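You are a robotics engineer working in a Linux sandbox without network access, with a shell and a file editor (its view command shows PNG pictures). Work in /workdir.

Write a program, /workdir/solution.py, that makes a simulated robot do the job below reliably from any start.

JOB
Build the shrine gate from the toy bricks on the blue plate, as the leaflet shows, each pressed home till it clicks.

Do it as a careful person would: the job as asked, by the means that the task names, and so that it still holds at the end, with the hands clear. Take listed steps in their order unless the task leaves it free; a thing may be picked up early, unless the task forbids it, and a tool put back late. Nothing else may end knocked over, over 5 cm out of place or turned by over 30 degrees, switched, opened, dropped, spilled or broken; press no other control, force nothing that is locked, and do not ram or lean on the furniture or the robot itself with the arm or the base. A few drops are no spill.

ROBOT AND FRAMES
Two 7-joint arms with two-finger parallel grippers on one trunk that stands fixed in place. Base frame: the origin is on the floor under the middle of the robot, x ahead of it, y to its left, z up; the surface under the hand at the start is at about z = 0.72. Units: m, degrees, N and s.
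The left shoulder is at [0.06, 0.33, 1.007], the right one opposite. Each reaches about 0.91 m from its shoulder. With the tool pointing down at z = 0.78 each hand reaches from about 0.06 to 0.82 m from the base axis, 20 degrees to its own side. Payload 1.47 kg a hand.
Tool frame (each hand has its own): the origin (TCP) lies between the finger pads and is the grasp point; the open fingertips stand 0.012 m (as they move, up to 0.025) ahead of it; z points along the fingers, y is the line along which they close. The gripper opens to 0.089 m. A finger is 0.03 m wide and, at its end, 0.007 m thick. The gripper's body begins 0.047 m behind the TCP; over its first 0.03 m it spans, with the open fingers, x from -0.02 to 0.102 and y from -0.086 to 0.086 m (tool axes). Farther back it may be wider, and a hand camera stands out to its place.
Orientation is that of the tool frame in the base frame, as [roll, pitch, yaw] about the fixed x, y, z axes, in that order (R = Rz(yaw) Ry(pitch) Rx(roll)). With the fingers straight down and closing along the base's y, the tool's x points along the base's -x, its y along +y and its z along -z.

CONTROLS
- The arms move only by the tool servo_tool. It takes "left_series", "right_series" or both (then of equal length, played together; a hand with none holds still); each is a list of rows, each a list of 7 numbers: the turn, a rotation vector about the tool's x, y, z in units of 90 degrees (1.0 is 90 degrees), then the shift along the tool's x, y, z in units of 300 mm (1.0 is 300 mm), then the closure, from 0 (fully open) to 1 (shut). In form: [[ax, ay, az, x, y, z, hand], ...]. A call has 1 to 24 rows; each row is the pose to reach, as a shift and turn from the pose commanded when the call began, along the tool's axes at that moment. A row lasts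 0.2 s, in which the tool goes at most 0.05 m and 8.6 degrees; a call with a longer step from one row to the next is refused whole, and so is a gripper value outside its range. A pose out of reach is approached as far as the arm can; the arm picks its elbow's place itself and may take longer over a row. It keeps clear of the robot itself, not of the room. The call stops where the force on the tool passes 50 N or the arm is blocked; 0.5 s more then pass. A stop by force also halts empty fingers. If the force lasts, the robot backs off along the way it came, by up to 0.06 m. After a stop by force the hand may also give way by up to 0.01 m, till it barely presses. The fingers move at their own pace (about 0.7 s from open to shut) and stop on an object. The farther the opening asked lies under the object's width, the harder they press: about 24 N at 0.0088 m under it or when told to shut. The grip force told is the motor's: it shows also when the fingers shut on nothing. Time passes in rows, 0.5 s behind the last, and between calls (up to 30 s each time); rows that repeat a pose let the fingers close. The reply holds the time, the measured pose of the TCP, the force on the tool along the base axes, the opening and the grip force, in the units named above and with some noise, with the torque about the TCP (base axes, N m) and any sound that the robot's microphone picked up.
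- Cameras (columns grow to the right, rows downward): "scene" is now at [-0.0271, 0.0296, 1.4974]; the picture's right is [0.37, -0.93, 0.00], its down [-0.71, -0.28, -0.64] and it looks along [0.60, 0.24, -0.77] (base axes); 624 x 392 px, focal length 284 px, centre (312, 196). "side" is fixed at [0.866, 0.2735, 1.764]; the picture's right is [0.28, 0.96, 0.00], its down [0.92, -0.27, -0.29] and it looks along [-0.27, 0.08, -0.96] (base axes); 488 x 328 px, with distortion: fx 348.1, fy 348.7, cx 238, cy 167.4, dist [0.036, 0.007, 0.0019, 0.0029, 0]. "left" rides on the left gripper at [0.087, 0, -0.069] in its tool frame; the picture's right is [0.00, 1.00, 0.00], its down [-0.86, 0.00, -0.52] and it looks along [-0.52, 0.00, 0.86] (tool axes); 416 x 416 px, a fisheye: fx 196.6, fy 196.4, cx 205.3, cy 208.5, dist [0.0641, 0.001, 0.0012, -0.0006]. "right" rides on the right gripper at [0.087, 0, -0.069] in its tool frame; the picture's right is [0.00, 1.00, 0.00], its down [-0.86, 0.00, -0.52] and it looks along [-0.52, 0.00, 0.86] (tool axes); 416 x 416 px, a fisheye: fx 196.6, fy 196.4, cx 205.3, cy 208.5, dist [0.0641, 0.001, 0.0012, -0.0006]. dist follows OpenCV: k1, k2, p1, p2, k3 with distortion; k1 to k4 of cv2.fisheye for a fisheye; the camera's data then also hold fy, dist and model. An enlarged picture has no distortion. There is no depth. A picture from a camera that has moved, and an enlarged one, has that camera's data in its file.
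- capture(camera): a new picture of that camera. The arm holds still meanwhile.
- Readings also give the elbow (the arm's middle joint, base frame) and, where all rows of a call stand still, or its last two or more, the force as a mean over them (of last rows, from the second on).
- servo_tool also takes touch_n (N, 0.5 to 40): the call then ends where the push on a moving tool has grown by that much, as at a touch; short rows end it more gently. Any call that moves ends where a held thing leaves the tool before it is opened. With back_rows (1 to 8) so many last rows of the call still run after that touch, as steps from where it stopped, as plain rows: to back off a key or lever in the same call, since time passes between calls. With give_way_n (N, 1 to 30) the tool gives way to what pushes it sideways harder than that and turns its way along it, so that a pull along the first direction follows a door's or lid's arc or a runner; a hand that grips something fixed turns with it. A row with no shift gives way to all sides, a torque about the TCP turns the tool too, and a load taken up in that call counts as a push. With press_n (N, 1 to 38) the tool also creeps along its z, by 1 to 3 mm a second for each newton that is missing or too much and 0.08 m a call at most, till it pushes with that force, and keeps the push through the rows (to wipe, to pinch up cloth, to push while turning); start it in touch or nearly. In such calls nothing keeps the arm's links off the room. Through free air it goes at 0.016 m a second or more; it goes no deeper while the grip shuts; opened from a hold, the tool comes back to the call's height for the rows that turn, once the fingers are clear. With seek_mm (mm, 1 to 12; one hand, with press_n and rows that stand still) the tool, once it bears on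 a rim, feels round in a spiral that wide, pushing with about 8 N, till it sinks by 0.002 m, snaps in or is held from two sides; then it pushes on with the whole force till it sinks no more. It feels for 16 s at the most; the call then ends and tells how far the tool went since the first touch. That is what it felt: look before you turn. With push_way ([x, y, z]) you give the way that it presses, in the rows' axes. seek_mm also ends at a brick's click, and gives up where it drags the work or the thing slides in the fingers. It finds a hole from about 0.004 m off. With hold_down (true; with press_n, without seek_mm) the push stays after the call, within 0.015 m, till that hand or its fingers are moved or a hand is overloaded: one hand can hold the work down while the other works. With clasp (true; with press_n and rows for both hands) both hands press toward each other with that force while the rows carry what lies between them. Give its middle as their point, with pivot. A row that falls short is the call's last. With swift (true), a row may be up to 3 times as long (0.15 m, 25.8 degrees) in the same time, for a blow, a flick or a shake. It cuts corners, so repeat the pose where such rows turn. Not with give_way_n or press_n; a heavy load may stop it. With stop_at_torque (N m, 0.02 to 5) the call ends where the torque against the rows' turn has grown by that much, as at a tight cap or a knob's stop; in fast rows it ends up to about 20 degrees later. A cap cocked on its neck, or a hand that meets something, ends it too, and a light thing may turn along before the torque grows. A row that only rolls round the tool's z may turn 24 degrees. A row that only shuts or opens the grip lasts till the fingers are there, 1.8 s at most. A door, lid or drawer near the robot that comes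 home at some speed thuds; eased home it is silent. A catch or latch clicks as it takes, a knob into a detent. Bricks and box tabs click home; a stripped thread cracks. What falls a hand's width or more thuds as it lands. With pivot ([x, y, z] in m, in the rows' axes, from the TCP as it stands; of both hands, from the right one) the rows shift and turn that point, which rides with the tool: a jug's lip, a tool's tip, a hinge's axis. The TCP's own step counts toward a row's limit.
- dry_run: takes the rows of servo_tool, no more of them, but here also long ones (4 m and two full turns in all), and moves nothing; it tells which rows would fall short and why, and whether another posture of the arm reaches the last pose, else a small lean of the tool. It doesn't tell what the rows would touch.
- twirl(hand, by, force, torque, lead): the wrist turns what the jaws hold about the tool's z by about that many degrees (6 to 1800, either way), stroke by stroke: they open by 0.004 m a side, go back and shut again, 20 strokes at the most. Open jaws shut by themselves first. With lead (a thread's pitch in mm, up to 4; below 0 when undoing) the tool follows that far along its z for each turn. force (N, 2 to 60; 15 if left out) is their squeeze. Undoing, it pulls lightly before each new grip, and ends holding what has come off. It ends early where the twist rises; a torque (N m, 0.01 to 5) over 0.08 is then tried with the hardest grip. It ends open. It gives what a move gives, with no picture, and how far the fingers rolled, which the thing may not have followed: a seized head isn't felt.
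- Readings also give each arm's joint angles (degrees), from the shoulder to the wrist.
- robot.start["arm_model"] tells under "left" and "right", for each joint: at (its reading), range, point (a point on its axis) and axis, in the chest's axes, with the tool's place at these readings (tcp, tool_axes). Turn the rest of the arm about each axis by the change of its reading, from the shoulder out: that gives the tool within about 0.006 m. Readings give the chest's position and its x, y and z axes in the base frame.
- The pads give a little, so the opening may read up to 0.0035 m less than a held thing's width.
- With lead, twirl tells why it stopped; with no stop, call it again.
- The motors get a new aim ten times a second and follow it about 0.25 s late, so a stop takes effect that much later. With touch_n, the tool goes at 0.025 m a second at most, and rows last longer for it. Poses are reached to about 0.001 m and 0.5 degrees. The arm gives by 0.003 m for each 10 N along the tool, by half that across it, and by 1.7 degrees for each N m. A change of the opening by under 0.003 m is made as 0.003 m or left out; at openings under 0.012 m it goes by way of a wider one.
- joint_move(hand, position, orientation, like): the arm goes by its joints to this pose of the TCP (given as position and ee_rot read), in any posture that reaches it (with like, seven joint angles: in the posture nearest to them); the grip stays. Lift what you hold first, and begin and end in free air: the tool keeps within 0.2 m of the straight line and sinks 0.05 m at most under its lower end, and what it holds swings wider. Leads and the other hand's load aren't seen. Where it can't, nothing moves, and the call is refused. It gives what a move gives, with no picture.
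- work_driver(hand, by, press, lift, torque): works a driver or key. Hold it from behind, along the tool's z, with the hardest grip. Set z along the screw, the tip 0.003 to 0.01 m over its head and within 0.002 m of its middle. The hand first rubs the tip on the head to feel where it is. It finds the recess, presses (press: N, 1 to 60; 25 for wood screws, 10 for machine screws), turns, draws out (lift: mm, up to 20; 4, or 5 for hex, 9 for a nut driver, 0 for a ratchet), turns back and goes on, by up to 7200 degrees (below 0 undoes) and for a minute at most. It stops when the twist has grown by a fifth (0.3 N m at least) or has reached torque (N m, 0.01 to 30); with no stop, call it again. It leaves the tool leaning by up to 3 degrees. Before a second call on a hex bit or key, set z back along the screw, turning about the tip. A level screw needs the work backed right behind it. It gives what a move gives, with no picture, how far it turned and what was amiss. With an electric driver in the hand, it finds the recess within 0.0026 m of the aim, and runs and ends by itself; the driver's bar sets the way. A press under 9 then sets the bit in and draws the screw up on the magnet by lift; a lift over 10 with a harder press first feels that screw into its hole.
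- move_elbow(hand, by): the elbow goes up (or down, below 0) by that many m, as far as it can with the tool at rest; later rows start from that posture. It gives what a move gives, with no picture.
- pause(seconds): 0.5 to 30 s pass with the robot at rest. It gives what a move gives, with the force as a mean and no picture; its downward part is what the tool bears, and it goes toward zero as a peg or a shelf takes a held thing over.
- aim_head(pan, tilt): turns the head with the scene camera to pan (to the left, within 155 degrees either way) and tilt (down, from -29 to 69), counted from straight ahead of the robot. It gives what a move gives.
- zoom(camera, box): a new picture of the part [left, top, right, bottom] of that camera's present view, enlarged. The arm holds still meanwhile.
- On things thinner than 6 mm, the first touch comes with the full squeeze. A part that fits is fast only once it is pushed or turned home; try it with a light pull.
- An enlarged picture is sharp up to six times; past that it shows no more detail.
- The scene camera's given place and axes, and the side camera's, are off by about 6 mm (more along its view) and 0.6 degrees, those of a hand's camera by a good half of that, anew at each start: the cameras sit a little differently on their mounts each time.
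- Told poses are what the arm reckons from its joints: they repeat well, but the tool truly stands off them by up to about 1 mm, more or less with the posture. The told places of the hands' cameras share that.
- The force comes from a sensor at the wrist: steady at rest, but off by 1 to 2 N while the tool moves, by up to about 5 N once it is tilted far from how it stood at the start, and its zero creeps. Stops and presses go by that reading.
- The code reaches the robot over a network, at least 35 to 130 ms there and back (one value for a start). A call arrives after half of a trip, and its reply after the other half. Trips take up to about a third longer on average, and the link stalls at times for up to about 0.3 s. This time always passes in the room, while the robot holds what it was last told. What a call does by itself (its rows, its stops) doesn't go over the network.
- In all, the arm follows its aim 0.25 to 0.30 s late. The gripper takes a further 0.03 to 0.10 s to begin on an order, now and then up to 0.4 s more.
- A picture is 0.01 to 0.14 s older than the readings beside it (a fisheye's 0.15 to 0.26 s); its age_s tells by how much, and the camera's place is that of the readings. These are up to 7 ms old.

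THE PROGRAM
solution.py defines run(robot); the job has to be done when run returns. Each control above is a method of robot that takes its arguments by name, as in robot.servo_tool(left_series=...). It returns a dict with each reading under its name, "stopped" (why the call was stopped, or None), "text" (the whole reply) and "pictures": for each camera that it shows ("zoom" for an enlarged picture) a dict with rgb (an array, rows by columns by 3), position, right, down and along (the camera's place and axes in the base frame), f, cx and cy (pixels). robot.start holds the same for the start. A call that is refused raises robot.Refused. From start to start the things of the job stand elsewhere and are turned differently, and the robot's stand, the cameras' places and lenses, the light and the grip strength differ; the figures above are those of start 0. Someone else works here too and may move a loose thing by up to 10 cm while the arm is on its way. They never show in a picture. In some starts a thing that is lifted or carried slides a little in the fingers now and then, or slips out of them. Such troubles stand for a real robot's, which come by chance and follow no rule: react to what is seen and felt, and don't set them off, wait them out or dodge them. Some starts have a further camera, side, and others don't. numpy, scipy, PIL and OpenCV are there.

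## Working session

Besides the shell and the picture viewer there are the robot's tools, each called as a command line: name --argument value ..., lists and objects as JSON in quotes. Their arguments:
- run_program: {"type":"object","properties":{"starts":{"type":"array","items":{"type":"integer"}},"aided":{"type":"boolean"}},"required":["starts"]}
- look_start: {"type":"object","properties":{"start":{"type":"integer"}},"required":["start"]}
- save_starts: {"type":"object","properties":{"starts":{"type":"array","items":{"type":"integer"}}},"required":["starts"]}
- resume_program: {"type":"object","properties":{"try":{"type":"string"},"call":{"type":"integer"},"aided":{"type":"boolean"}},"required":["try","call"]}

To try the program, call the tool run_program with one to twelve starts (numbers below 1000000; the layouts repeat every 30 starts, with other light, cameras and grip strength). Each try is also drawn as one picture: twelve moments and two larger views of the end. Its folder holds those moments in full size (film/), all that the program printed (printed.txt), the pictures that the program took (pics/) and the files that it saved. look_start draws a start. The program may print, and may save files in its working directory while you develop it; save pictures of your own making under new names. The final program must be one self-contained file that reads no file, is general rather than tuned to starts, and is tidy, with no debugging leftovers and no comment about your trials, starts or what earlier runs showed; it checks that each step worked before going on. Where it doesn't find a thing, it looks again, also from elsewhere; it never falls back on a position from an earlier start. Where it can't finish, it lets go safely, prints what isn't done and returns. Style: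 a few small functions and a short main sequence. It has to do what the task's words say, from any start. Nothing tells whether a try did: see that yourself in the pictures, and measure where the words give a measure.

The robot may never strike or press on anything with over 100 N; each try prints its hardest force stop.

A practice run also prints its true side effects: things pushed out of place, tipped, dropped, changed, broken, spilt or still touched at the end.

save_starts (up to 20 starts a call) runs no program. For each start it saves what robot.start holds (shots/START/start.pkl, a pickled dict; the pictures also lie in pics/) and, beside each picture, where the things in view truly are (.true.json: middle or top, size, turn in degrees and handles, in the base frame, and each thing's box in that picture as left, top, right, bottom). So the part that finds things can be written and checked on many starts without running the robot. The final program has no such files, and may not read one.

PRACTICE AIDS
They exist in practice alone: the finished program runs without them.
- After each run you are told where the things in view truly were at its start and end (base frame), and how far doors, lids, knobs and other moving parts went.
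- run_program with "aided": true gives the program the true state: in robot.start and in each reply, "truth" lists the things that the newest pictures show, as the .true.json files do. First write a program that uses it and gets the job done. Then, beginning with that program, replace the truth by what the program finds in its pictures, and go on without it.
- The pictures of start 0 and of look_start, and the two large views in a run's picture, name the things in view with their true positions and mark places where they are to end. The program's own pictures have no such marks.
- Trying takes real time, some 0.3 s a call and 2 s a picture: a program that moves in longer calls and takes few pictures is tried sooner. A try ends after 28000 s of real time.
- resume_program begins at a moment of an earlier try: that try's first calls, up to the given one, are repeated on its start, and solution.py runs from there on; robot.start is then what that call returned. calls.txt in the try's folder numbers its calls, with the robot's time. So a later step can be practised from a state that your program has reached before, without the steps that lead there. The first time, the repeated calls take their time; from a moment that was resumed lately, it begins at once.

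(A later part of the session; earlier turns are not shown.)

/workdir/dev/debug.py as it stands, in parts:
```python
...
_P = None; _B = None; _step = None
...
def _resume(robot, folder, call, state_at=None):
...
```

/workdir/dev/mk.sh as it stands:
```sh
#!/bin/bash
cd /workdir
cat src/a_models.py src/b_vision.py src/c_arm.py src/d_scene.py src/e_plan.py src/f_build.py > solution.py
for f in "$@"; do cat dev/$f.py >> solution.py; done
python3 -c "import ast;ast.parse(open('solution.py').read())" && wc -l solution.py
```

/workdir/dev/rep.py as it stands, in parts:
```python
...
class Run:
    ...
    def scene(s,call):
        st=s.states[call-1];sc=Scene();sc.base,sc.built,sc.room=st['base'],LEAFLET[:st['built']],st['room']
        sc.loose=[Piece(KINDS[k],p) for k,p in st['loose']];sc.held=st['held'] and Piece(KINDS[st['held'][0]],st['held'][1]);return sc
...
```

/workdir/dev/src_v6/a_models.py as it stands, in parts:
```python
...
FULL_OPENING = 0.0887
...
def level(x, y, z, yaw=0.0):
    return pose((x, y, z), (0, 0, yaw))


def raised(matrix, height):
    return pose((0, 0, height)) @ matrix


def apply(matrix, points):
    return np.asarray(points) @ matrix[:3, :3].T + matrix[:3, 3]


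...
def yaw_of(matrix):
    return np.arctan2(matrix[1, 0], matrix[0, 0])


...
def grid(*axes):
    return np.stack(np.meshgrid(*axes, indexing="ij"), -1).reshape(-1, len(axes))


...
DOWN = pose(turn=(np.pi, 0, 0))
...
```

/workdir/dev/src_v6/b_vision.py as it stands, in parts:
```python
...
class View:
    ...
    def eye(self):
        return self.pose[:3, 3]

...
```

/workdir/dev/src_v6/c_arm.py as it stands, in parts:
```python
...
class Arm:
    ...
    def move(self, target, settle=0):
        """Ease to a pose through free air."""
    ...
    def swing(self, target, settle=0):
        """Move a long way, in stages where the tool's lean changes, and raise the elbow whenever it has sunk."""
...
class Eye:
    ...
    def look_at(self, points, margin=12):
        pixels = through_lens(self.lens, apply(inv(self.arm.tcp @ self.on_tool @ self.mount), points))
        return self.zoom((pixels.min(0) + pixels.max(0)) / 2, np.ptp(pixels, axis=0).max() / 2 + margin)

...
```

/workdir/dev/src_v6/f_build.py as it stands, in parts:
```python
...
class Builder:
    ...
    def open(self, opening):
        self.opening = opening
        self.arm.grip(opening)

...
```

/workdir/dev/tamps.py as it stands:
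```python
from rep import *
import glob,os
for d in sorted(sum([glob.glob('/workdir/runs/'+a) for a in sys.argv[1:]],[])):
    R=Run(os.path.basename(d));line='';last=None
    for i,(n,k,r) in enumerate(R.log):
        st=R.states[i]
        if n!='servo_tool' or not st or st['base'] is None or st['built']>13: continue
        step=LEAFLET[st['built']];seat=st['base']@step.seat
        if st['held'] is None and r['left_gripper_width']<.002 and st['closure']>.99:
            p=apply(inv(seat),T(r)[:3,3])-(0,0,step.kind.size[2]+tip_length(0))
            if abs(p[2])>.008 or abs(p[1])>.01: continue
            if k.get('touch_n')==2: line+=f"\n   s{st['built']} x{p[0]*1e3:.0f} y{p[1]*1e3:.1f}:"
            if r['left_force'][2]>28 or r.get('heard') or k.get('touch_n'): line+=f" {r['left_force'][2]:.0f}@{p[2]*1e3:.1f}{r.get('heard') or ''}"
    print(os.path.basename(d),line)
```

View /tmp/plane.png

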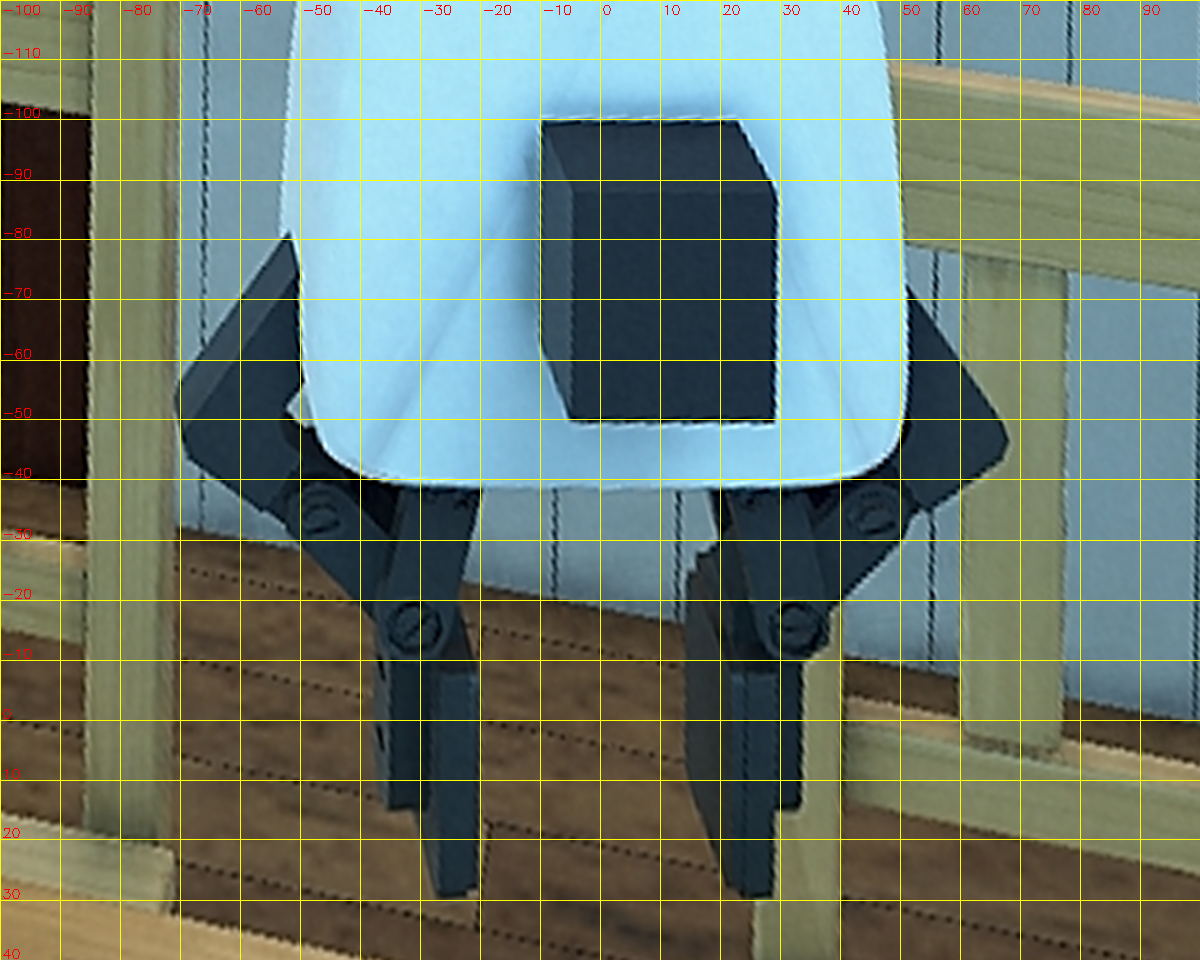

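```bash
cd /workdir; cat src/d_scene.py; sed -n 150,196p src/a_models.py
```

```text
# ---------------------------------------------------------------- what lies where

CELL, VOXEL = 0.0025, 0.003
MAP_X, MAP_Y = np.arange(0.25, 1.0, CELL), np.arange(-0.25, 0.92, CELL)
CELLS = grid(MAP_X, MAP_Y, [TABLE + 0.008])
SURE, LIKELY = 0.5, 0.35
LEAFLET_TOP = TABLE + CARD_TOP[2, 3]


@dataclass(eq=False)
class Piece:
    kind: Kind
    pose: np.ndarray

    @property
    def model(self):
        return self.kind.model.at(self.pose)

    @property
    def standing(self):
        """Whether it stands studs up on the bare table."""
        return self.pose[2, 2] > np.cos(3 * DEG) and abs(self.pose[2, 3] - TABLE) < 0.0025

    def levelled(self):
        return Piece(self.kind, level(*self.pose[:2, 3], TABLE, yaw_of(self.pose)))


def colour_map(views):
    """The colour of each cell of the table, as the wide views agree on it. Large things count as "other"."""
    votes = np.zeros((len(COLOURS), len(CELLS)))
    for view in views:
        if view.fisheye:
            seen = np.flatnonzero(view.sees(CELLS))
            votes[view.read(colour_labels(view.rgb), view.project(CELLS[seen])), seen] += 1
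    votes = votes.reshape(-1, len(MAP_X), len(MAP_Y))
    votes[-1] += ~votes.any(0)
    thing = (votes[0] <= 0.25 * votes.sum(0)) | (votes[1:4].max(0) >= 0.5 * votes.sum(0))
    glare_proof = np.array([0, 4, 4, 4, 2, 1, 0.7])[:, None, None]
    colours = np.array(COLOURS)[(ndimage.uniform_filter(votes * thing, (1, 5, 5)) * glare_proof).argmax(0) * thing]
    colours[ndimage.binary_opening(ndimage.binary_fill_holes(thing), np.ones((41, 41)))] = "other"
    return colours


def base_guess(colours):
    """The level pose in which the outline of the base plate covers most blue and least table."""
    blue = np.select([colours == "blue", colours == "wood", colours == "other"], [1, -0.5, 0], 0.2)
    offsets, found = spread(0.09, CELL), []
    for yaw in np.arange(0, np.pi, 3 * DEG):
        inside = (abs(apply(level(0, 0, 0, -yaw), grid(offsets, offsets, [0]))) < BASE.size / 2).all(1)
        cover = cv2.filter2D(blue, -1, inside.reshape(len(offsets), -1) / inside.sum())
        found.append((cover.max(), level(*CELLS[cover.argmax(), :2], TABLE, yaw)))
    return best_of(found)[1]


def patches(colours, colour):
    """The patches of a colour that have table around them, as (level pose, length, width)."""
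    labels, count = ndimage.label(ndimage.binary_opening(colours == colour, np.ones((3, 3))))
    for index in range(1, count + 1):
        patch = labels == index
        if 0.0005 < patch.sum() * CELL ** 2 < 0.02:
            around = cv2.dilate(patch.astype(np.uint8), np.ones((11, 11))) > patch
            middle, sides, angle = cv2.minAreaRect(CELLS[patch.ravel(), :2].astype(np.float32))
            if (colours[around] == "wood").mean() > 0.3 and norm(middle - SHOULDER[:2]) < 0.92:
                yaw = angle * DEG + np.pi / 2 * (sides[1] > sides[0])
                yield level(*middle, TABLE, yaw), max(sides) + CELL, min(sides) + CELL


def identify(views, colour, place, length, width):
    """The standing piece that explains a coloured patch best, as (support, piece)."""
    fits = [(0, None)]
    for kind in LOOSE_KINDS:
        if kind.colour == colour and -0.015 < length - kind.length < 0.026 and -0.012 < width - kind.width < 0.02:
            ends = (0, 180) if kind.sloped else (0,)
            turns = np.arange(0, 90, 10) if kind.symmetry == 4 else grid(ends, spread(8, 4)).sum(1)
            score, fit = match_on_table(views, kind.model, place, 0.01, turns * DEG, keep=1 + 2 * kind.sloped)
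            fits.append((score, Piece(kind, fit)))
    return best_of(fits)


def footprint(model, margin):
    """The cells of the map under a placed model."""
    corners = np.rint((model.points[:, 1::-1] - (MAP_Y[0], MAP_X[0])) / CELL).astype(np.int32)
    mask = cv2.fillConvexPoly(np.zeros((len(MAP_X), len(MAP_Y)), np.uint8), cv2.convexHull(corners), 1)
    return cv2.dilate(mask, np.ones((2 * round(margin / CELL) + 1,) * 2)) > 0


def evidence(views, colour, known, points):
    """For each point: the views that show this colour there, unexplained by known pieces, less those that show table."""
    total = np.zeros(len(points))
    for view in views:
        labels = colour_labels(view.rgb)
        votes = (labels == COLOURS.index(colour)) - 1.0 * (labels == 0)
        for piece in known:
            if piece.kind.colour == colour:
                outline = cv2.convexHull(np.rint(view.project(piece.model.points)).astype(np.int32))
                cv2.polylines(cv2.fillConvexPoly(votes, outline, 0), [outline], True, 0, 3)
        votes[[0, -1]] = votes[:, [0, -1]] = 0
        votes = view.read(votes, view.project(points))
        votes[votes > 0] = view.sees(points[votes > 0])
        total += votes
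    for piece in known:
        total[(abs(apply(inv(piece.pose), points) - (0, 0, piece.kind.size[2] / 2)) < piece.kind.size / 2 - 0.001).all(1)] = -3
    return np.where(points[:, 2] < TABLE - 0.001, -3, total)


def attitudes(kind):
    """Turns in which a fallen piece may lie: on any face, at any yaw, level or leaning."""
    heading = {1: np.positive, 2: np.abs, 4: np.zeros_like}[kind.symmetry]
    faces = {(*np.rint(turn[:3, 2]), *np.rint(heading(turn[:3, 0]))): turn for turn in CUBE_TURNS}.values()
    step = 10 * DEG if kind.length < 0.07 else 6 * DEG
    leans = [pose(turn=lean) for lean in grid(spread(0.6, step * 1.2), spread(0.6, step * 1.2), [0]) if norm(lean) < 0.66]
    return [level(0, 0, 0, yaw) @ lean @ face for face in faces for lean in leans for yaw in np.arange(0, 1.55, step)]


def fit_standing(views, kind, known, place):
    """The pose of a piece that stands near that place, where the views show its colour, as (support, piece)."""
    shifts = grid(spread(0.036, 0.002), spread(0.036, 0.002), [0])
    votes = evidence(views, kind.colour, known, shifts + (*place[:2], TABLE + kind.height / 2))
    guesses = [level(*place[:2], TABLE, yaw) for yaw in np.arange(0, 2 * np.pi / kind.symmetry, 0.008 / kind.length)]
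    starts = search(views, kind.model, guesses, shifts[votes >= votes.max() - 3], 0.001)[:4]
    score, fit = polish(views, kind.model, best_fit(views, kind.model, starts, ON_TABLE)[1], ON_TABLE)
    return score, Piece(kind, fit)


def fit_fallen(views, kind, known, place):
    """The pose of a piece that lies anyhow near that place, as (support, piece)."""
    reach, middle = norm(kind.size) / 2 + 0.024, pose((0, 0, -kind.size[2] / 2))
    axis, heights = spread(reach, VOXEL), spread(reach + place[2] - TABLE, VOXEL)
    volume = evidence(views, kind.colour, known, place + grid(axis, axis, heights))
    strides = np.array([len(axis) * len(heights), len(heights), 1]) / VOXEL
    shifts = grid(spread(0.015, VOXEL), spread(0.015, VOXEL), np.arange(0.012, TABLE - place[2], -VOXEL))
    starts, body = np.rint(shifts @ strides).astype(int) + len(volume) // 2, kind.model.points[kind.model.straight][::4]
    guesses = []
    for turn in attitudes(kind):
        cells = np.rint(np.rint(apply(turn @ middle, body) * 0.92 / VOXEL) * VOXEL @ strides).astype(int)
        cover = volume[starts[:, None] + cells].mean(1) - 10 * shifts[:, 2]
        guesses.append((cover.max(), pose(place + shifts[cover.argmax()]) @ turn @ middle))
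    guesses = [guess for _, guess in sorted(guesses, key=lambda item: -item[0])[:600]]
    starts = search(views, kind.model, guesses, grid(*[spread(0.004, 0.002)] * 3), 0.0012)[:16]
    score, fit = best_fit(views, kind.model, [refine(views, kind.model, start, ANYHOW) for start in starts], ANYHOW)
    return score, Piece(kind, fit)


def find_leaflet(views):
    """The pose of the leaflet's folded card, which may be propped up at one end by what lies under it."""
    guesses = [level(x, y, TABLE + 0.21 * abs(tilt), yaw) @ pose(turn=(tilt, 0, 0)) for x, y, yaw, tilt in
               grid(0.35 + spread(0.1, 0.1), 0.5 + spread(0.2, 0.1), spread(88 * DEG, 4 * DEG), spread(4 * DEG, 4 * DEG))]
    starts = search(views, CARD, guesses, grid(spread(0.05, 0.01), spread(0.05, 0.01), [0]), 0.005)[:20]
    score, fit = best_fit(views, CARD, starts, (0.02, 0.02, 0.02, 5 * DEG, 2 * DEG, 10 * DEG))
    if score < SURE + 0.1:
        raise Setback("the leaflet is not in sight")
    return fit


class Scene:
    """The base plate with what is built on it, the loose pieces and the room around other things."""

    def __init__(self):
        self.base, self.built, self.loose, self.doubts, self.room = None, [], [], [], None

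    @property
    def gate(self):
        return assembly(self.built)

    @property
    def pieces(self):
        return [Piece(BASE, self.base), *(Piece(step.kind, self.base @ step.seat) for step in self.built), *self.loose]

    def lacking(self, kind):
        """How many pieces of that kind are neither built in nor found."""
        return sum(step.kind is kind for step in LEAFLET) - sum(piece.kind is kind for piece in self.pieces)

    def find_base(self, views, least=0.3):
        """Find the base plate, and map the room around the leaflet and other large things."""
        colours = colour_map(views)
        large = ndimage.binary_opening(colours == "other", np.ones((21, 21)))
        self.room = (ndimage.distance_transform_edt(~large) - ndimage.distance_transform_edt(large)) * CELL
        score, base = match_on_table(views, self.gate, base_guess(colours), 0.02, spread(8 * DEG, 2 * DEG))
        if score < least:
            raise Setback("the blue plate is not in sight")
        same_way = self.base is None or base[:3, 0] @ self.base[:3, 0] > 0
        self.base = level(*base[:2, 3], TABLE, yaw_of(base) + np.pi * (not same_way))

    def follow_base(self, views, seat, reach):
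        """Fit the gate anew to close pictures. After a wide search, no other row of studs may fit better.

        The gate truly stands level on the table, so its seeming lift and tilt about the seat are the camera's error.
        Return that error.
        """
        model, known = self.gate.at(inv(seat)), self.base @ seat
        near = match_closely(views, model, known, reach, [0])[1]
        score, fit = best_fit(views, model, [raised(near, rise) for rise in spread(0.001, 0.001)], SEEMING, near)
        shifts = np.array([(-2, 0), (2, 0), (0, -1), (0, 1)] if reach > 0.005 else []) * PITCH
        if score < max([SURE] + [support(views, model, fit @ level(*shift, 0)) - 0.02 for shift in shifts]):
            raise Setback("the base plate is not where it was seen")
        self.base = level(*fit[:2, 3], known[2, 3], yaw_of(fit)) @ inv(seat)
        return fit @ inv(self.base @ seat)

    def on_seat(self, step):
        """The loose piece that has come to rest right on this step's studs, or None."""
        for piece in self.loose:
            off = inv(self.base @ step.seat) @ piece.pose
            turn = wrap(step.kind.symmetry * yaw_of(off)) / step.kind.symmetry
            if piece.kind is step.kind and norm(off[:3, 3] * (1, 1, 0.4)) < 0.0035 and norm((turn, *off[:2, 2])) < 8 * DEG:
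                return piece
        return None

    def find_pieces(self, views):
        """Find the pieces that stand free on the table, but for places where a close look has shown otherwise."""
        gate, self.loose = self.gate.at(self.base), []
        views = [view.behind(gate.solids) for view in views]
        colours = colour_map(views)
        colours[footprint(gate, 0.003)] = "wood"
        fits = [identify(views, colour, *patch) for colour in COLOURS[2:6] for patch in patches(colours, colour)]
        for score, piece in sorted(fits, key=lambda item: -item[0]):
            if score > SURE and self.lacking(piece.kind) and all(norm(piece.pose[:3, 3] - at) > 0.015 for at in self.doubts):
                self.loose.append(piece.levelled())

    def trace_of(self, views, colour):
        """Where the views show something of that colour that is not accounted for, or None."""
        axes = np.arange(0.3, 0.98, 0.006), np.arange(-0.2, 0.88, 0.006), np.arange(TABLE + 0.002, 0.9, 0.006)
        points = grid(*axes)
        votes = np.maximum(evidence(views, colour, self.pieces, points), 0) ** 2 * (self.room_at(points) > 0)
        for at in self.doubts:
            votes[norm(points - at, axis=1) < 0.04] *= 0.6
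        votes = ndimage.uniform_filter(votes.reshape([len(axis) for axis in axes]), (5, 5, 3))
        borne = (points[:, 2] < TABLE + 0.03) | (norm(points[:, :2] - self.base[:2, 3], axis=1) < 0.11)
        peak = np.argmax(votes.ravel() * borne)
        blobs = ndimage.label(votes > 0.4 * votes.flat[peak])[0].ravel()
        blob = points[blobs == blobs[peak]]
        return (blob.min(0) + blob.max(0)) / 2 if votes.flat[peak] > 0.8 else None

    def add_stray(self, views, kinds):
        """Fit a piece of one of these kinds to what the views show of their colour; tell whether one was found."""
        if (place := self.trace_of(views, kinds[0].colour)) is None:
            return False
        views = [view.behind(self.solids_near(place)) for view in views]
        fits = [fit_standing(views, kind, self.pieces, place) for kind in kinds]
        if best_of(fits)[0] < SURE + 0.05:
            fits += [fit_fallen(views, kind, self.pieces, place) for kind in kinds]
        score, piece = best_of(fits)
        if score > LIKELY:
            self.loose.append(piece.levelled() if piece.standing else piece)
        return score > LIKELY

    def solids_near(self, place, but=None):
        return [solid for piece in self.pieces for solid in piece.model.solids
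                if piece is not but and norm(piece.pose[:2, 3] - place[:2]) < 0.15]

    def obstacles(self, but=None):
        return np.concatenate([piece.model.points[::2] for piece in self.pieces if piece is not but])

    def gaps_at(self, points):
        """Piece by piece: the height of its top, and its distance from each of the points, seen from above."""
        clouds = [piece.model.points for piece in self.pieces]
        return (np.array([[cloud[:, 2].max()] for cloud in clouds]),
                np.array([cKDTree(cloud[:, :2]).query(points[:, :2], distance_upper_bound=0.15)[0] for cloud in clouds]))

    def room_at(self, points):
        """Distance from the points, seen from above, to the leaflet, the toy box and what is unseen; below 0 inside."""
        index = (points[:, :2] - (MAP_X[0], MAP_Y[0])) / CELL
        room = ndimage.map_coordinates(self.room, index.T, order=1, mode="nearest")
        return np.where(points[:, 2] > LEAFLET_TOP + 0.025, 1, room)

    def leaflet_gap(self, points):
        """How near the points come to the leaflet, which leans back toward the robot."""
        feet = points * (1, 1, 0) + (np.minimum(points[:, 2:], LEAFLET_TOP) - TABLE) * (np.tan(30 * DEG), 0, 0)
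        return np.hypot(np.maximum(0, points[:, 2] - LEAFLET_TOP), np.maximum(0, self.room_at(feet))).min()

BASE = Kind("blue base plate", "blue", 10, 4, PLATE)
GREY = Kind("grey 2x2 brick", "grey", 2, 2, BRICK)
RED = Kind("red 2x2 brick", "red", 2, 2, BRICK)
YELLOW = Kind("yellow 2x2 brick", "yellow", 2, 2, BRICK)
TIE = Kind("red 2x8 plate", "red", 8, 2, PLATE)
LINTEL = Kind("red 2x8 brick", "red", 8, 2, BRICK)
RIDGE = Kind("black 2x4 brick", "black", 4, 2, BRICK)
SLOPE = Kind("black 2x3 slope", "black", 3, 2, BRICK, sloped=True)
LOOSE_KINDS = (GREY, RED, YELLOW, TIE, LINTEL, RIDGE, SLOPE)


@dataclass(eq=False)
class Step:
    """One piece of the leaflet: how many studs along the base plate it sits, and on how many bricks and plates."""
    kind: Kind
    along: float
    bricks: int
    plates: int
    beside: bool = False

    @property
    def seat(self):
        return level(self.along * PITCH, 0, self.bricks * BRICK + self.plates * PLATE, np.pi * (self.along < 0))


LEAFLET = [
    Step(GREY, 2, 0, 1), Step(GREY, -2, 0, 1),
    Step(RED, 2, 1, 1), Step(RED, -2, 1, 1),
    Step(RED, 2, 2, 1), Step(RED, -2, 2, 1),
    Step(TIE, 0, 3, 1),
    Step(YELLOW, 0, 3, 2),
    Step(RED, 2, 3, 2, beside=True), Step(RED, -2, 3, 2, beside=True),
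    Step(LINTEL, 0, 4, 2),
    Step(RIDGE, 0, 5, 2),
    Step(SLOPE, 3.5, 5, 2, beside=True), Step(SLOPE, -3.5, 5, 2, beside=True),
]


CARD_TOP = pose((0, 0, 0.265), (0, -30 * DEG, 0))
CARD = (block((-0.0005, 0.0005), (-0.21, 0.21), (-0.306, 0), 0.015).at(CARD_TOP)
        + block((-0.04, 0.153), (-0.21, 0.21), (0, 0.001), 0.015))


def assembly(steps):
    return sum((step.kind.model.at(step.seat) for step in steps), BASE.model)
```

```bash
cd /workdir; grep -c "pop" runs/03[05]*/dbg.txt | grep -v ":0"; grep "pop" runs/0[23]*/dbg.txt | cut -c1-200 | head -20; python3 - <<'E'
import pickle
s,log,_=pickle.load(open('runs/039_start202/log.pkl','rb'))
print([r.get('heard') for _,_,r in log])
E
```

```text
runs/035_start136/dbg.txt:1
runs/020_start1/dbg.txt:[364 594s]     L z=0.8573  F [-1.1, -0.7, 29.2] w 0.0  pop
runs/022_start1/dbg.txt:[362 588s]     L z=0.8574  F [-1.3, -0.4, 20.3] w 0.0  pop
runs/022_start1/dbg.txt:-32,0: 1.3 5@1.2 9@1.2 15@0.3 20@0.1pop 26@0.0 31@0.0 36@-0.1 41@-0.1 0@0.2 
runs/035_start136/dbg.txt:[434 738s]     L z=0.8576  F [-0.7, 0.6, 15.7] w 0.0  pop
runs/039_start202/dbg.txt:[10 850s]      z=0.7443  F [-0.1, 0.7, 1.4] w 0.0425  the force on the tool pop
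[None, None, None, None, None, None, None, None, None, 'pop', None, None]
```

```bash
cd /workdir; n=$(grep -n "pop" runs/035_start136/dbg.txt | cut -d: -f1); sed -n "$((n-32)),$((n+36))p" runs/035_start136/dbg.txt | cut -c1-150
```

```text
[397 690s]     L z=0.8432 off [-0.35  0.15  3.1 ] tilt [-0.22  0.1 ] yaw 0.0 F [-0.7, 0.1, 15.7] w 0.0315  
[398 691s]     L z=0.8431 off [-0.32  0.16  3.  ] tilt [-0.12  0.3 ] yaw 0.0 F [-0.8, -0.4, 22.3] w 0.0315  
[399 692s]     L z=0.8429 off [-0.3  0.1  2.8] tilt [-0.32  0.2 ] yaw 0.0 F [-1.8, -0.2, 27.5] w 0.0315  
[400 693s]     L z=0.8428 off [-0.41  0.13  2.7 ] tilt [-0.32  0.3 ] yaw 0.0 F [-1.7, 0.2, 30.3] w 0.0315  
[401 694s]     L z=0.8431 off [-0.29  0.21  3.  ] tilt [-0.32 -0.2 ] yaw 0.0 F [-0.3, -0.2, 0.5] w 0.0315  
[401 694s] press_on True [] cpu 0.1
[402 695s]      z=0.8428  F [0.1, -0.1, -0.1] w 0.0423  
[404 698s]      z=0.8882  F [-0.2, -0.3, -0.1] w 0.0  
[406 703s]     2 z=0.8604  F [0.0, -0.2, 0.1] w 0.0  the force on the tool 
[407 704s]     L z=0.8604  F [1.0, -0.2, 4.9] w 0.0  
[408 705s]     L z=0.8603  F [0.2, -0.2, 10.1] w 0.0  
[409 706s]     L z=0.8602  F [0.2, 0.2, 16.4] w 0.0  
[410 707s]     L z=0.8601  F [-0.2, 0.5, 21.1] w 0.0  
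[411 708s]     L z=0.8592  F [2.4, 0.2, 25.1] w 0.0  
[412 709s]     L z=0.8590  F [1.0, 0.4, 29.8] w 0.0  
[413 710s]     L z=0.8589  F [1.1, 0.6, 32.3] w 0.0  
[414 711s]     L z=0.8578  F [1.5, 0.9, 33.4] w 0.0  
[415 712s]     L z=0.8578  F [-0.5, 0.9, 38.4] w 0.0  
[416 713s]     L z=0.8580  F [-0.3, -0.2, 0.6] w 0.0  
[419 719s]     2 z=0.8589  F [-0.2, -0.3, 0.2] w 0.0  the force on the tool 
[420 720s]     L z=0.8589  F [-1.0, 0.0, 5.7] w 0.0  
[421 722s]     L z=0.8588  F [0.4, -0.3, 10.5] w 0.0  
[422 722s]     L z=0.8574  F [-3.1, -0.4, 16.9] w 0.0  
[423 723s]     L z=0.8573  F [-3.1, 0.1, 23.7] w 0.0  
[424 724s]     L z=0.8573  F [-4.2, -0.5, 29.2] w 0.0  
[425 725s]     L z=0.8572  F [-4.8, -0.3, 33.4] w 0.0  
[426 726s]     L z=0.8572  F [-4.9, 0.2, 36.1] w 0.0  
[427 727s]     L z=0.8572  F [-6.6, 0.1, 39.2] w 0.0  
[428 728s]     L z=0.8577  F [-0.2, -0.7, 0.4] w 0.0  
[431 735s]     2 z=0.8584  F [0.2, -0.3, 0.2] w 0.0  the force on the tool 
[432 736s]     L z=0.8583  F [1.3, 0.3, 5.2] w 0.0  
[433 737s]     L z=0.8582  F [0.9, 0.4, 9.7] w 0.0  
[434 738s]     L z=0.8576  F [-0.7, 0.6, 15.7] w 0.0  pop
[435 739s]     L z=0.8575  F [-0.8, 1.1, 22.3] w 0.0  
[436 740s]     L z=0.8574  F [-1.8, 1.2, 27.5] w 0.0  
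[437 741s]     L z=0.8574  F [-2.2, 0.5, 31.6] w 0.0  
[438 742s]     L z=0.8574  F [-2.6, 0.3, 32.7] w 0.0  
[439 743s]     L z=0.8573  F [-3.3, 0.6, 37.0] w 0.0  
[440 744s]     L z=0.8573  F [-2.2, 0.9, 37.7] w 0.0  
[441 745s]     L z=0.8576  F [-0.2, 0.2, 0.7] w 0.0  
[444 752s]     2 z=0.8579  F [-0.3, -0.2, 0.8] w 0.0  the force on the tool 
[445 753s]     L z=0.8578  F [1.5, -0.5, 4.7] w 0.0  
[446 754s]     L z=0.8578  F [0.7, -0.3, 10.1] w 0.0  
[447 755s]     L z=0.8574  F [-0.4, 0.0, 16.4] w 0.0  click
[448 756s]     L z=0.8575  F [-0.5, -0.2, 0.1] w 0.0  
tamp 10 449 True clicks False True
[449 757s] tamp True [] cpu 0.4
[449 757s] ==== STEP 11 black 2x4 brick
[449 757s] PICK black2x4brick(0.631,0.221,124) polar [581.41 -10.83 750.67 -44.9    0.     0.  ] open 0.042
[450 758s]      z=0.8792  F [-0.1, -0.2, -0.2] w 0.0421  
[456 767s]     4 z=0.7505  F [-0.2, -0.4, -0.2] w 0.0421  
[457 769s]      z=0.7505  F [-0.2, -0.3, 0.0] w 0.0315  
[458 770s] pick w 0.0315 [87, 'P87'] cpu 0.5
[462 775s] sight held [-0.51 -0.3  -0.01  0.   -0.19 -0.03] base [-0.91  2.51  0.    0.    0.    0.41] [90, 'P90', 92, 59, 47, 39, 30, 73, 'P74'] cpu 
[464 783s]     3 z=0.8635 off [0.36 2.83 4.21] tilt [ 0.11 -0.1 ] yaw -0.2 F [-0.3, -0.4, 0.3] w 0.0315  the force on the tool 
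[465 784s]     L z=0.8632 off [0.46 2.65 3.92] tilt [-0.29  0.4 ] yaw -0.2 F [0.7, 0.0, 4.3] w 0.0315  
[467 786s] feel_height rise -0.29 [] cpu 0.1
[469 786s] sight held [ 0.3  -0.04  0.   -0.    0.16 -0.02] base [0.17 0.11 0.   0.   0.   0.06] [81, 'P82', 92, 75, 'P75'] cpu 2.8
[471 792s]     2 z=0.8628 off [-0.56 -0.03  3.8 ] tilt [ 0.17 -0.  ] yaw 0.2 F [0.1, -0.3, 0.4] w 0.0315  the force on the tool 
[472 793s]     L z=0.8626 off [-0.46 -0.09  3.6 ] tilt [-0.03  0.3 ] yaw 0.2 F [-0.4, -0.1, 5.3] w 0.0315  
[473 794s]     L z=0.8624 off [-0.48  0.06  3.4 ] tilt [-0.03  0.4 ] yaw 0.2 F [1.3, -0.5, 9.6] w 0.0315  
[474 795s]     L z=0.8622 off [-0.35 -0.05  3.2 ] tilt [-0.43  0.2 ] yaw 0.2 F [0.2, -0.2, 15.0] w 0.0315  
[475 796s]     L z=0.8619 off [-0.45 -0.09  2.9 ] tilt [-0.23  0.1 ] yaw 0.2 F [0.0, 0.5, 21.4] w 0.0315  
[476 797s]     L z=0.8589 off [-0.41  0.05 -0.1 ] tilt [-0.33  0.2 ] yaw 0.2 F [0.6, 0.6, 22.8] w 0.0315  click
[477 798s]     L z=0.8591 off [-0.47  0.21  0.1 ] tilt [-0.23 -0.1 ] yaw 0.1 F [0.1, -0.4, 0.4] w 0.0315  
[477 798s] press_on True [] cpu 0.0
[478 799s]      z=0.8590  F [-0.1, -0.4, -0.1] w 0.0423  
[479 800s] ==== STEP 12 black 2x3 slope
[479 800s] PICK black2x3slope(0.583,0.635,60) polar [600.76  29.98 748.67  29.96   0.     0.  ] open 0.042
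```

```bash
cd /workdir; python3 - <<'E'
import pickle
s,log,_=pickle.load(open('runs/035_start136/log.pkl','rb'))
for i in (433,446): print(log[i][2]['text'][-420:]); print('--')
for i in range(385,len(log)):
    r=log[i][2]
    if r.get('pictures') and r.get('truth') and i in (385,386,387,388,389,390,391,392,393,460,461,467,468,len(log)-1):
        print(i+1,[(t['name'][:12],t['centre'][2],t.get('tilt')) for t in r['truth'] if t['centre'][2]>0.735 and 'leaf' not in t['name']])
E
cat dev/x_click.py; cat dev/heard.py; python3 dev/tamps.py 'runs/035*' 2>&1 | cut -c1-200 | head -40
```

```text
8, 0.1]
right_moment: [0.12, -0.02, 0.02]
right_gripper_width: 0.0888
right_grip_force: 0.0
right_joint angles: [99.8, -33.5, -82.0, 94.0, -33.2, 91.0, -155.3]
right_elbow: [0.138, -0.475, 1.255]
left joints allow a turn about the tool's z of: [100.0, -310.0]
chest position: [-0.0001, -0.0001, 1.0069]
chest axes: [[1.0, 0.0, 0.0003], [0.0, 1.0, 0.0002], [-0.0003, -0.0002, 1.0]]
head pan, tilt: [15.6, 49.0]
heard: pop
--
 0.1]
right_moment: [0.14, -0.02, 0.02]
right_gripper_width: 0.0888
right_grip_force: 0.0
right_joint angles: [99.8, -33.5, -82.0, 94.0, -33.2, 91.0, -155.3]
right_elbow: [0.138, -0.475, 1.255]
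left joints allow a turn about the tool's z of: [110.0, -310.0]
chest position: [-0.0004, -0.0002, 1.0071]
chest axes: [[1.0, 0.0, 0.0004], [0.0, 1.0, 0.0002], [-0.0004, -0.0002, 1.0]]
head pan, tilt: [15.6, 49.0]
heard: click
--
391 [('grey two-by-', 0.738, 0), ('grey two-by-', 0.738, 0), ('red two-by-t', 0.802, 0), ('red two-by-t', 0.776, 0), ('red two-by-t', 0.757, 0), ('red two-by-t', 0.776, 0), ('red two-by-e', 0.789, 0), ('yellow two-b', 0.802, 0), ('red two-by-t', 0.757, 0), ('red two-by-t', 0.802, 0), ('red two-by-e', 0.83, 0)]
392 [('grey two-by-', 0.738, 0), ('grey two-by-', 0.738, 0), ('red two-by-t', 0.802, 0), ('red two-by-t', 0.776, 0), ('red two-by-t', 0.757, 0), ('red two-by-t', 0.776, 0), ('red two-by-e', 0.789, 0), ('yellow two-b', 0.802, 0), ('red two-by-t', 0.757, 0), ('red two-by-t', 0.802, 0), ('red two-by-e', 0.83, 0)]
462 [('grey two-by-', 0.738, 0), ('grey two-by-', 0.738, 0), ('red two-by-t', 0.802, 0), ('red two-by-t', 0.776, 0), ('red two-by-t', 0.757, 0), ('red two-by-t', 0.776, 0), ('red two-by-e', 0.789, 0), ('yellow two-b', 0.802, 0), ('red two-by-t', 0.757, 0), ('red two-by-t', 0.802, 0), ('red two-by-e', 0.821, 0), ('black two-by', 0.886, 0)]
468 [('grey two-by-', 0.738, 0), ('grey two-by-', 0.738, 0), ('red two-by-t', 0.802, 0), ('red two-by-t', 0.776, 0), ('red two-by-t', 0.757, 0), ('red two-by-t', 0.776, 0), ('red two-by-e', 0.789, 0), ('yellow two-b', 0.802, 0), ('red two-by-t', 0.757, 0), ('red two-by-t', 0.802, 0), ('red two-by-e', 0.821, 0), ('black two-by', 0.849, 0)]
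469 [('grey two-by-', 0.738, 0), ('grey two-by-', 0.738, 0), ('red two-by-t', 0.802, 0), ('red two-by-t', 0.776, 0), ('red two-by-t', 0.757, 0), ('red two-by-t', 0.776, 0), ('red two-by-e', 0.789, 0), ('yellow two-b', 0.802, 0), ('red two-by-t', 0.757, 0), ('red two-by-t', 0.802, 0), ('red two-by-e', 0.821, 0), ('black two-by', 0.849, 0)]

def _run(robot):
    b = _resume(robot, 'runs/030_start130', 371); arm = b.arm
    step = LEAFLET[10]; seat = b.scene.base @ step.seat; kind = step.kind
    yaw = yaw_of(seat) + np.pi * (seat[:3, 0] @ arm.aim[:3, 0] < 0)
    for x, y, most in _SPOTS:
        top = level(*apply(seat, (x * 1e-3, y * 1e-3, kind.size[2] + tip_length(0))), yaw) @ DOWN
        b.travel(raised(top, 0.022))
        arm.approach(raised(top, -0.003), touch=2, stride=0.0015); z0 = arm.tcp[2, 3] - top[2, 3]; n = _P.n
        arm.press(top[2, 3], most)
        print(x, y, 'z0 %.1f' % (z0 * 1e3), ' '.join(f"{r['left_force'][2]:.0f}@{(r['left_position'][2] - top[2, 3]) * 1e3:.1f}{r.get('heard') or ''}" for _, _, r in _P.log[n:]))
        arm.move(raised(top, 0.022))
        if arm.clicked: break
_SPOTS = [(32, -9, 39), (-32, -9, 39), (-32, 9, 39), (32, 9, 39)]
import pickle,sys
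for name in sys.argv[1:]:
    start,log,states=pickle.load(open(f'/workdir/runs/{name}/log.pkl','rb'))
    print(name,' '.join(f"{i+1}:s{states[i]['built']}:{r['heard']}" for i,(n,k,r) in enumerate(log) if r.get('heard')))
```

```bash
cd /workdir; python3 - <<'E'
import pickle,glob,collections
for f in sorted(glob.glob('runs/0[23]*/log.pkl')):
    try: s,log,st=pickle.load(open(f,'rb'))
    except Exception as e: continue
    h=collections.Counter(str(r.get('heard')) for _,_,r in log if r.get('heard'))
    built=max([x['built'] for x in st if x] or [0])
    if built>=13: print(f[5:-8],built,dict(h))
E
```

```text
020_start1 14 {'click': 12, 'pop': 1, 'click, click': 1}
020_start5 14 {'click': 14}
024_start10 14 {'click': 14}
024_start11 14 {'click': 14}
024_start13 14 {'click': 12, 'click, click': 1}
025_start104 14 {'click': 14}
025_start105 14 {'click': 14}
025_start106 14 {'click': 14}
025_start108 14 {'click': 14}
025_start109 14 {'click': 14}
025_start110 14 {'click': 14}
025_start111 14 {'click': 14}
025_start112 14 {'click': 14}
025_start114 14 {'click': 14}
027_start104 14 {'click': 14}
027_start107 14 {'click': 14}
027_start109 14 {'click': 14}
027_start122 14 {'click': 14}
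027_start123 14 {'click': 14}
027_start124 14 {'click': 14}
027_start143 14 {'click': 14}
027_start145 14 {'click': 14}
027_start146 14 {'click': 14}
027_start147 14 {'click': 14}
027_start148 14 {'click': 14}
027_start149 14 {'click': 14}
030_start120 14 {'click': 14, 'thud': 1}
030_start126 14 {'click': 14}
030_start127 14 {'click': 14}
030_start128 14 {'click': 14}
030_start129 14 {'click': 14, 'thud': 1}
030_start130 14 {'click': 12, 'click, click': 1}
030_start131 14 {'click': 14}
030_start132 14 {'click': 14}
035_start121 14 {'click': 14}
035_start125 14 {'click': 14}
035_start135 14 {'click': 14, 'thud': 1}
035_start136 14 {'click': 14, 'thud': 1, 'pop': 1}
035_start137 14 {'click': 14}
035_start138 14 {'click': 14}
035_start139 14 {'click': 14}
035_start140 14 {'click': 14}
035_start141 14 {'click': 14}
035_start142 14 {'click': 14}
035_start165 14 {'click': 14}
```

```bash
cd /workdir; python3 dev/heard.py 020_start1 035_start136; grep -v "^\[" runs/021_start1/dbg.txt runs/022_start1/dbg.txt runs/023*/dbg.txt 2>/dev/null | cut -c1-170 | head -30; python3 - <<'E'
import pickle
s,log,_=pickle.load(open('runs/035_start136/log.pkl','rb'))
r=[r for _,_,r in log if r.get('pictures') and r.get('truth')][-1]
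print(r['truth'][3]); print(len(log))
E
for r in runs/03[05]*/dbg.txt runs/027*/dbg.txt; do awk -v r=$r '/^tamp 10/{print r, n, $0} /STEP/{n=0} /^\[[0-9]+ [0-9]+s\]     2 z.* w 0.0 /{n++}' $r; done | awk '{print $2}' | sort -n | uniq -c
```

```text
020_start1 40:s0:click 74:s1:click 96:s2:click 134:s3:click 157:s4:click 181:s5:click 206:s6:click 232:s7:click 255:s8:click 301:s9:click 364:s10:pop 391:s11:click, click 415:s12:click 453:s13:click
035_start136 84:s0:click 108:s1:click 131:s2:click 159:s3:click 185:s4:click 211:s5:click 238:s6:click 285:s7:click 322:s8:click 336:s9:thud 370:s9:click 434:s10:pop 447:s10:click 476:s11:click 503:s12:click 529:s13:click
runs/021_start1/dbg.txt:0,0: 0.3 5@0.2 8@0.2 15@0.1 20@0.1 25@0.0 31@0.0 36@-0.1 0@0.2 
runs/021_start1/dbg.txt:-32,0: 0.2 4@0.2 10@0.1 15@0.1 20@0.0 26@0.0 30@-0.1 37@-0.1 0@0.2 click
runs/021_start1/dbg.txt:32,0: 0.2 4@0.2 9@0.1 15@0.1 20@0.0 24@0.0 29@-0.1 35@-0.2 0@0.2 
runs/021_start1/dbg.txt:0,0: 0.1 5@0.1 9@0.0 15@0.0 20@0.0 25@-0.1 29@-0.1 36@-0.2 -0@0.1 
runs/021_start1/dbg.txt:-48,0: 0.2 4@0.2 9@0.1 15@0.0 21@0.0 25@-0.1 30@-0.2 36@-0.3 2@0.2 
runs/021_start1/dbg.txt:48,0: 0.4 5@0.3 9@0.2 15@0.1 20@0.0 24@0.0 30@-0.1 35@-0.2 2@0.2 
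runs/021_start1/dbg.txt:0,8: 0.4 4@0.3 10@0.3 15@0.2 20@0.1 25@0.0 32@0.0 37@0.0 0@0.1 
runs/021_start1/dbg.txt:0,-8: 0.0 4@0.0 9@0.0 15@-0.1 20@-0.1 24@-0.2 29@-0.2 35@-0.2 -0@0.0 
runs/021_start1/dbg.txt:-32,0: 0.1 5@0.1 9@0.0 16@0.0 21@-0.1 25@-0.1 30@-0.2 36@-0.3 0@0.1 
runs/021_start1/dbg.txt:32,0: 0.3 4@0.3 9@0.2 15@0.1 20@0.1 23@0.0 30@0.0 35@-0.1 2@0.3 
runs/021_start1/dbg.txt:0,0: 0.2 5@0.2 9@0.1 16@0.1 20@0.0 25@0.0 29@0.0 35@-0.1 0@0.0 
runs/022_start1/dbg.txt:-32,0: 3.0 4@2.9 9@2.9 16@2.8 18@1.0 25@0.8 32@0.8 36@0.8 41@0.7 2@1.2 
runs/022_start1/dbg.txt:32,0: 4.0 5@3.9 10@3.7 14@2.9 17@1.0 23@0.2 31@0.1 36@0.1 40@0.0 2@0.4 
runs/022_start1/dbg.txt:-32,0: 1.3 5@1.2 9@1.2 15@0.3 20@0.1pop 26@0.0 31@0.0 36@-0.1 41@-0.1 0@0.2 
runs/022_start1/dbg.txt:0,0: 0.3 5@0.3 9@0.2 16@0.2 20@0.1 25@0.1 29@0.1 36@-0.1 41@-0.1 0@0.2 
runs/022_start1/dbg.txt:32,0: 0.1 4@0.0 9@0.0 15@-0.1 20@-0.1 23@-0.2 30@-0.3 35@-0.3 39@-0.3 2@0.0 
runs/022_start1/dbg.txt:-32,0: -0.1 5@-0.1 10@-0.2 16@-0.2 20@-0.3 25@-0.3 30@-0.4 36@-0.4 41@-0.5 2@-0.1 
runs/022_start1/dbg.txt:0,0: 0.1 5@0.0 9@0.0 15@-0.1 20@-0.1 25@-0.2 29@-0.2 35@-0.3 40@-0.3 1@0.0 
runs/023_start2/dbg.txt:DROP 5 149 over the gate [-27.78 -11.69]
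runs/023_start2/dbg.txt:Setback: the red 2x2 brick is not in the fingers.
runs/023_start2/dbg.txt:  recover at 149 step 5
runs/023_start2/dbg.txt:fallen 168 red2x2brick(0.591,0.225,z0.736,up[-1. -0. -0.]) 70
runs/023_start2/dbg.txt:   truly red two-by-two brick [0.583, 0.218, 0.736] 90
runs/023_start2/dbg.txt:DROP 7 252 over the gate [-20.19  22.07]
runs/023_start2/dbg.txt:Setback: the yellow 2x2 brick is not in the fingers.
runs/023_start2/dbg.txt:  recover at 252 step 7
runs/023_start2/dbg.txt:fallen 272 yellow2x2brick(0.419,0.328,z0.737,up[-1. -0.  0.]) 74
runs/023_start2/dbg.txt:   truly yellow two-by-two bric [0.407, 0.328, 0.736] 90
runs/023_start2/dbg.txt:DROP 10 381 over the gate [-10.22 -15.93]
runs/023_start2/dbg.txt:Setback: the red 2x8 brick is not in the fingers.
{'name': 'red two-by-two brick', 'centre': [0.632, 0.358, 0.802], 'size': [0.032, 0.032, 0.023], 'yaw': -96.0, 'tilt': 0, 'foot_top_z': [0.79, 0.814]}
533
     23 1
      3 2
      1 3
      2 4
      1 6
```

```bash
cd /workdir; cat dev/tamps.py; python3 dev/tamps.py '03[05]*' | cut -c1-260 | head -50
```

```text
from rep import *
import glob,os
for d in sorted(sum([glob.glob('/workdir/runs/'+a) for a in sys.argv[1:]],[])):
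    R=Run(os.path.basename(d));line='';last=None
    for i,(n,k,r) in enumerate(R.log):
        st=R.states[i]
        if n!='servo_tool' or not st or st['base'] is None or st['built']>13: continue
        step=LEAFLET[st['built']];seat=st['base']@step.seat
        if st['held'] is None and r['left_gripper_width']<.002 and st['closure']>.99:
            p=apply(inv(seat),T(r)[:3,3])-(0,0,step.kind.size[2]+tip_length(0))
            if abs(p[2])>.008 or abs(p[1])>.01: continue
            if k.get('touch_n')==2: line+=f"\n   s{st['built']} x{p[0]*1e3:.0f} y{p[1]*1e3:.1f}:"
            if r['left_force'][2]>28 or r.get('heard') or k.get('touch_n'): line+=f" {r['left_force'][2]:.0f}@{p[2]*1e3:.1f}{r.get('heard') or ''}"
    print(os.path.basename(d),line)
030_start120 
   s10 x-0 y-0.2: 0@2.8 31@2.6 32@2.5 31@-0.2click
030_start121 
030_start125 
030_start126 
   s10 x-0 y-0.3: 1@2.6 29@2.4 31@2.4 34@2.3 5@-0.2click
030_start127 
   s10 x0 y-0.1: 0@2.3 30@1.9 29@-0.2 35@-0.3 38@-0.4
   s10 x-32 y-0.5: 0@-0.2 31@-0.5 31@-0.5 35@-0.6 37@-0.6 39@-0.6 0@-0.3click
030_start128 
   s10 x-0 y-0.3: 1@3.0 31@2.7 34@2.7 35@2.7 34@-0.1click
030_start129 
   s10 x0 y-0.3: 1@4.0 29@3.6 32@3.6 32@1.0click
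030_start130 
   s10 x-0 y-0.7: 1@1.9 28@1.5 31@1.4 32@-0.6 37@-0.6 39@-0.7
   s10 x-32 y-0.4: 0@-0.2 31@-0.7 34@-0.7 36@-0.7 37@-0.8 42@-0.8
   s10 x32 y-0.4: 1@-0.5 29@-0.8 32@-0.9 36@-0.9 37@-0.9 39@-1.0
   s10 x-32 y-0.1: 1@-0.3 30@-0.6 34@-0.7 34@-0.7 37@-0.7 40@-0.7
   s10 x32 y-0.4: 1@-0.5 30@-0.8 32@-0.9 36@-0.9 38@-0.9
   s10 x0 y0.0: 1@-0.5 31@-0.8 34@-0.8 36@-0.8 38@-0.8 40@-0.8
030_start131 
   s10 x0 y-0.2: 1@3.1 31@3.0 33@2.9 32@0.2click
030_start132 
   s10 x0 y-0.3: 0@3.1 29@2.2 31@2.1 33@2.0 34@0.2 39@0.1
   s10 x-32 y-0.2: 0@0.4 30@0.1 31@0.1 33@0.0 36@0.0 39@-0.1
   s10 x32 y0.2: 1@0.6 30@0.1 32@0.0 35@0.0 37@0.0 39@-0.1
   s10 x-32 y-0.1: 1@0.4 10@0.2click
030_start133 
030_start135 
035_start121 
   s10 x0 y-0.2: -1@3.7 30@3.3 29@0.5click
035_start125 
   s10 x-0 y-0.2: 1@1.3 30@0.8 31@-1.3click
035_start133 
035_start135 
   s10 x0 y-0.3: 1@2.4 28@2.1 29@-0.1 35@-0.2 38@-0.3click
035_start136 
   s10 x-0 y-0.4: 0@3.1 30@1.7 32@1.6 33@0.5 38@0.5
   s10 x-32 y9.2: 0@1.6 29@0.0 33@-0.1 36@-0.1 39@-0.1
   s10 x32 y8.6: 0@1.1 16@0.3pop 32@0.1 33@0.1 37@0.0 38@0.0
   s10 x-32 y-9.0: 1@0.6 16@0.1click
035_start137 
   s10 x-0 y-0.4: 1@2.9 32@2.6 31@-0.2click
035_start138 
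   s10 x0 y0.2: 0@3.2 30@3.0 33@2.9 33@0.3click
   s13 x-8 y0.3: 1@0.9 6@0.6click
035_start139 
   s3 x1 y0.5: 0@3.4 13@-0.1click
   s10 x0 y-0.2: 2@3.1 31@2.2 34@2.2 33@0.1click
035_start140 
```

```bash
cd /workdir; cat > dev/x_gaps.py <<'E'

def _look(b, tag):
    arm, base = b.arm, b.scene.base
    arm.move(raised(arm.aim, 0.92 - arm.aim[2, 3]))
    b.open(FULL_OPENING)
    side = 1 if base[:3, 1] @ (1, 0, 0) > 0 else -1
    yaw = yaw_of(base) + side * np.pi / 2
    tool = level(*apply(base, (0, side * 0.062, 0.075)), yaw) @ DOWN
    arm.swing(raised(tool, 0.12)); arm.move(tool, settle=4)
    ims = []
    for x in (-0.032, 0.032):
        v = b.eye.look_at(apply(base, grid(x + np.array([-0.03, 0.03]), [side * 0.016], [0.06, 0.11])), 2)
        ims.append(cv2.resize(v.rgb.astype(np.uint8), (700, 700), interpolation=cv2.INTER_CUBIC))
    cv2.imwrite(f'gaps_{tag}.png', np.hstack(ims)[..., ::-1])
    print(tag, [(t['name'][:9], t['foot_top_z']) for t in _P.truth if t['centre'][2] > 0.785 and 'leaf' not in t['name']])
    arm.move(raised(tool, 0.13))
def _run(robot):
    log = _pk.load(open('/workdir/runs/035_start136/log.pkl', 'rb'))[1]
    n = min(range(len(log)), key=lambda i: abs(log[i][2].get('time', 0) - robot.start['time'])) + 1
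    print('call', n)
    b = _resume(robot, 'runs/035_start136', n)
    _look(b, n)
E
dev/mk.sh debug x_gaps
```

```text
1525 solution.py
```

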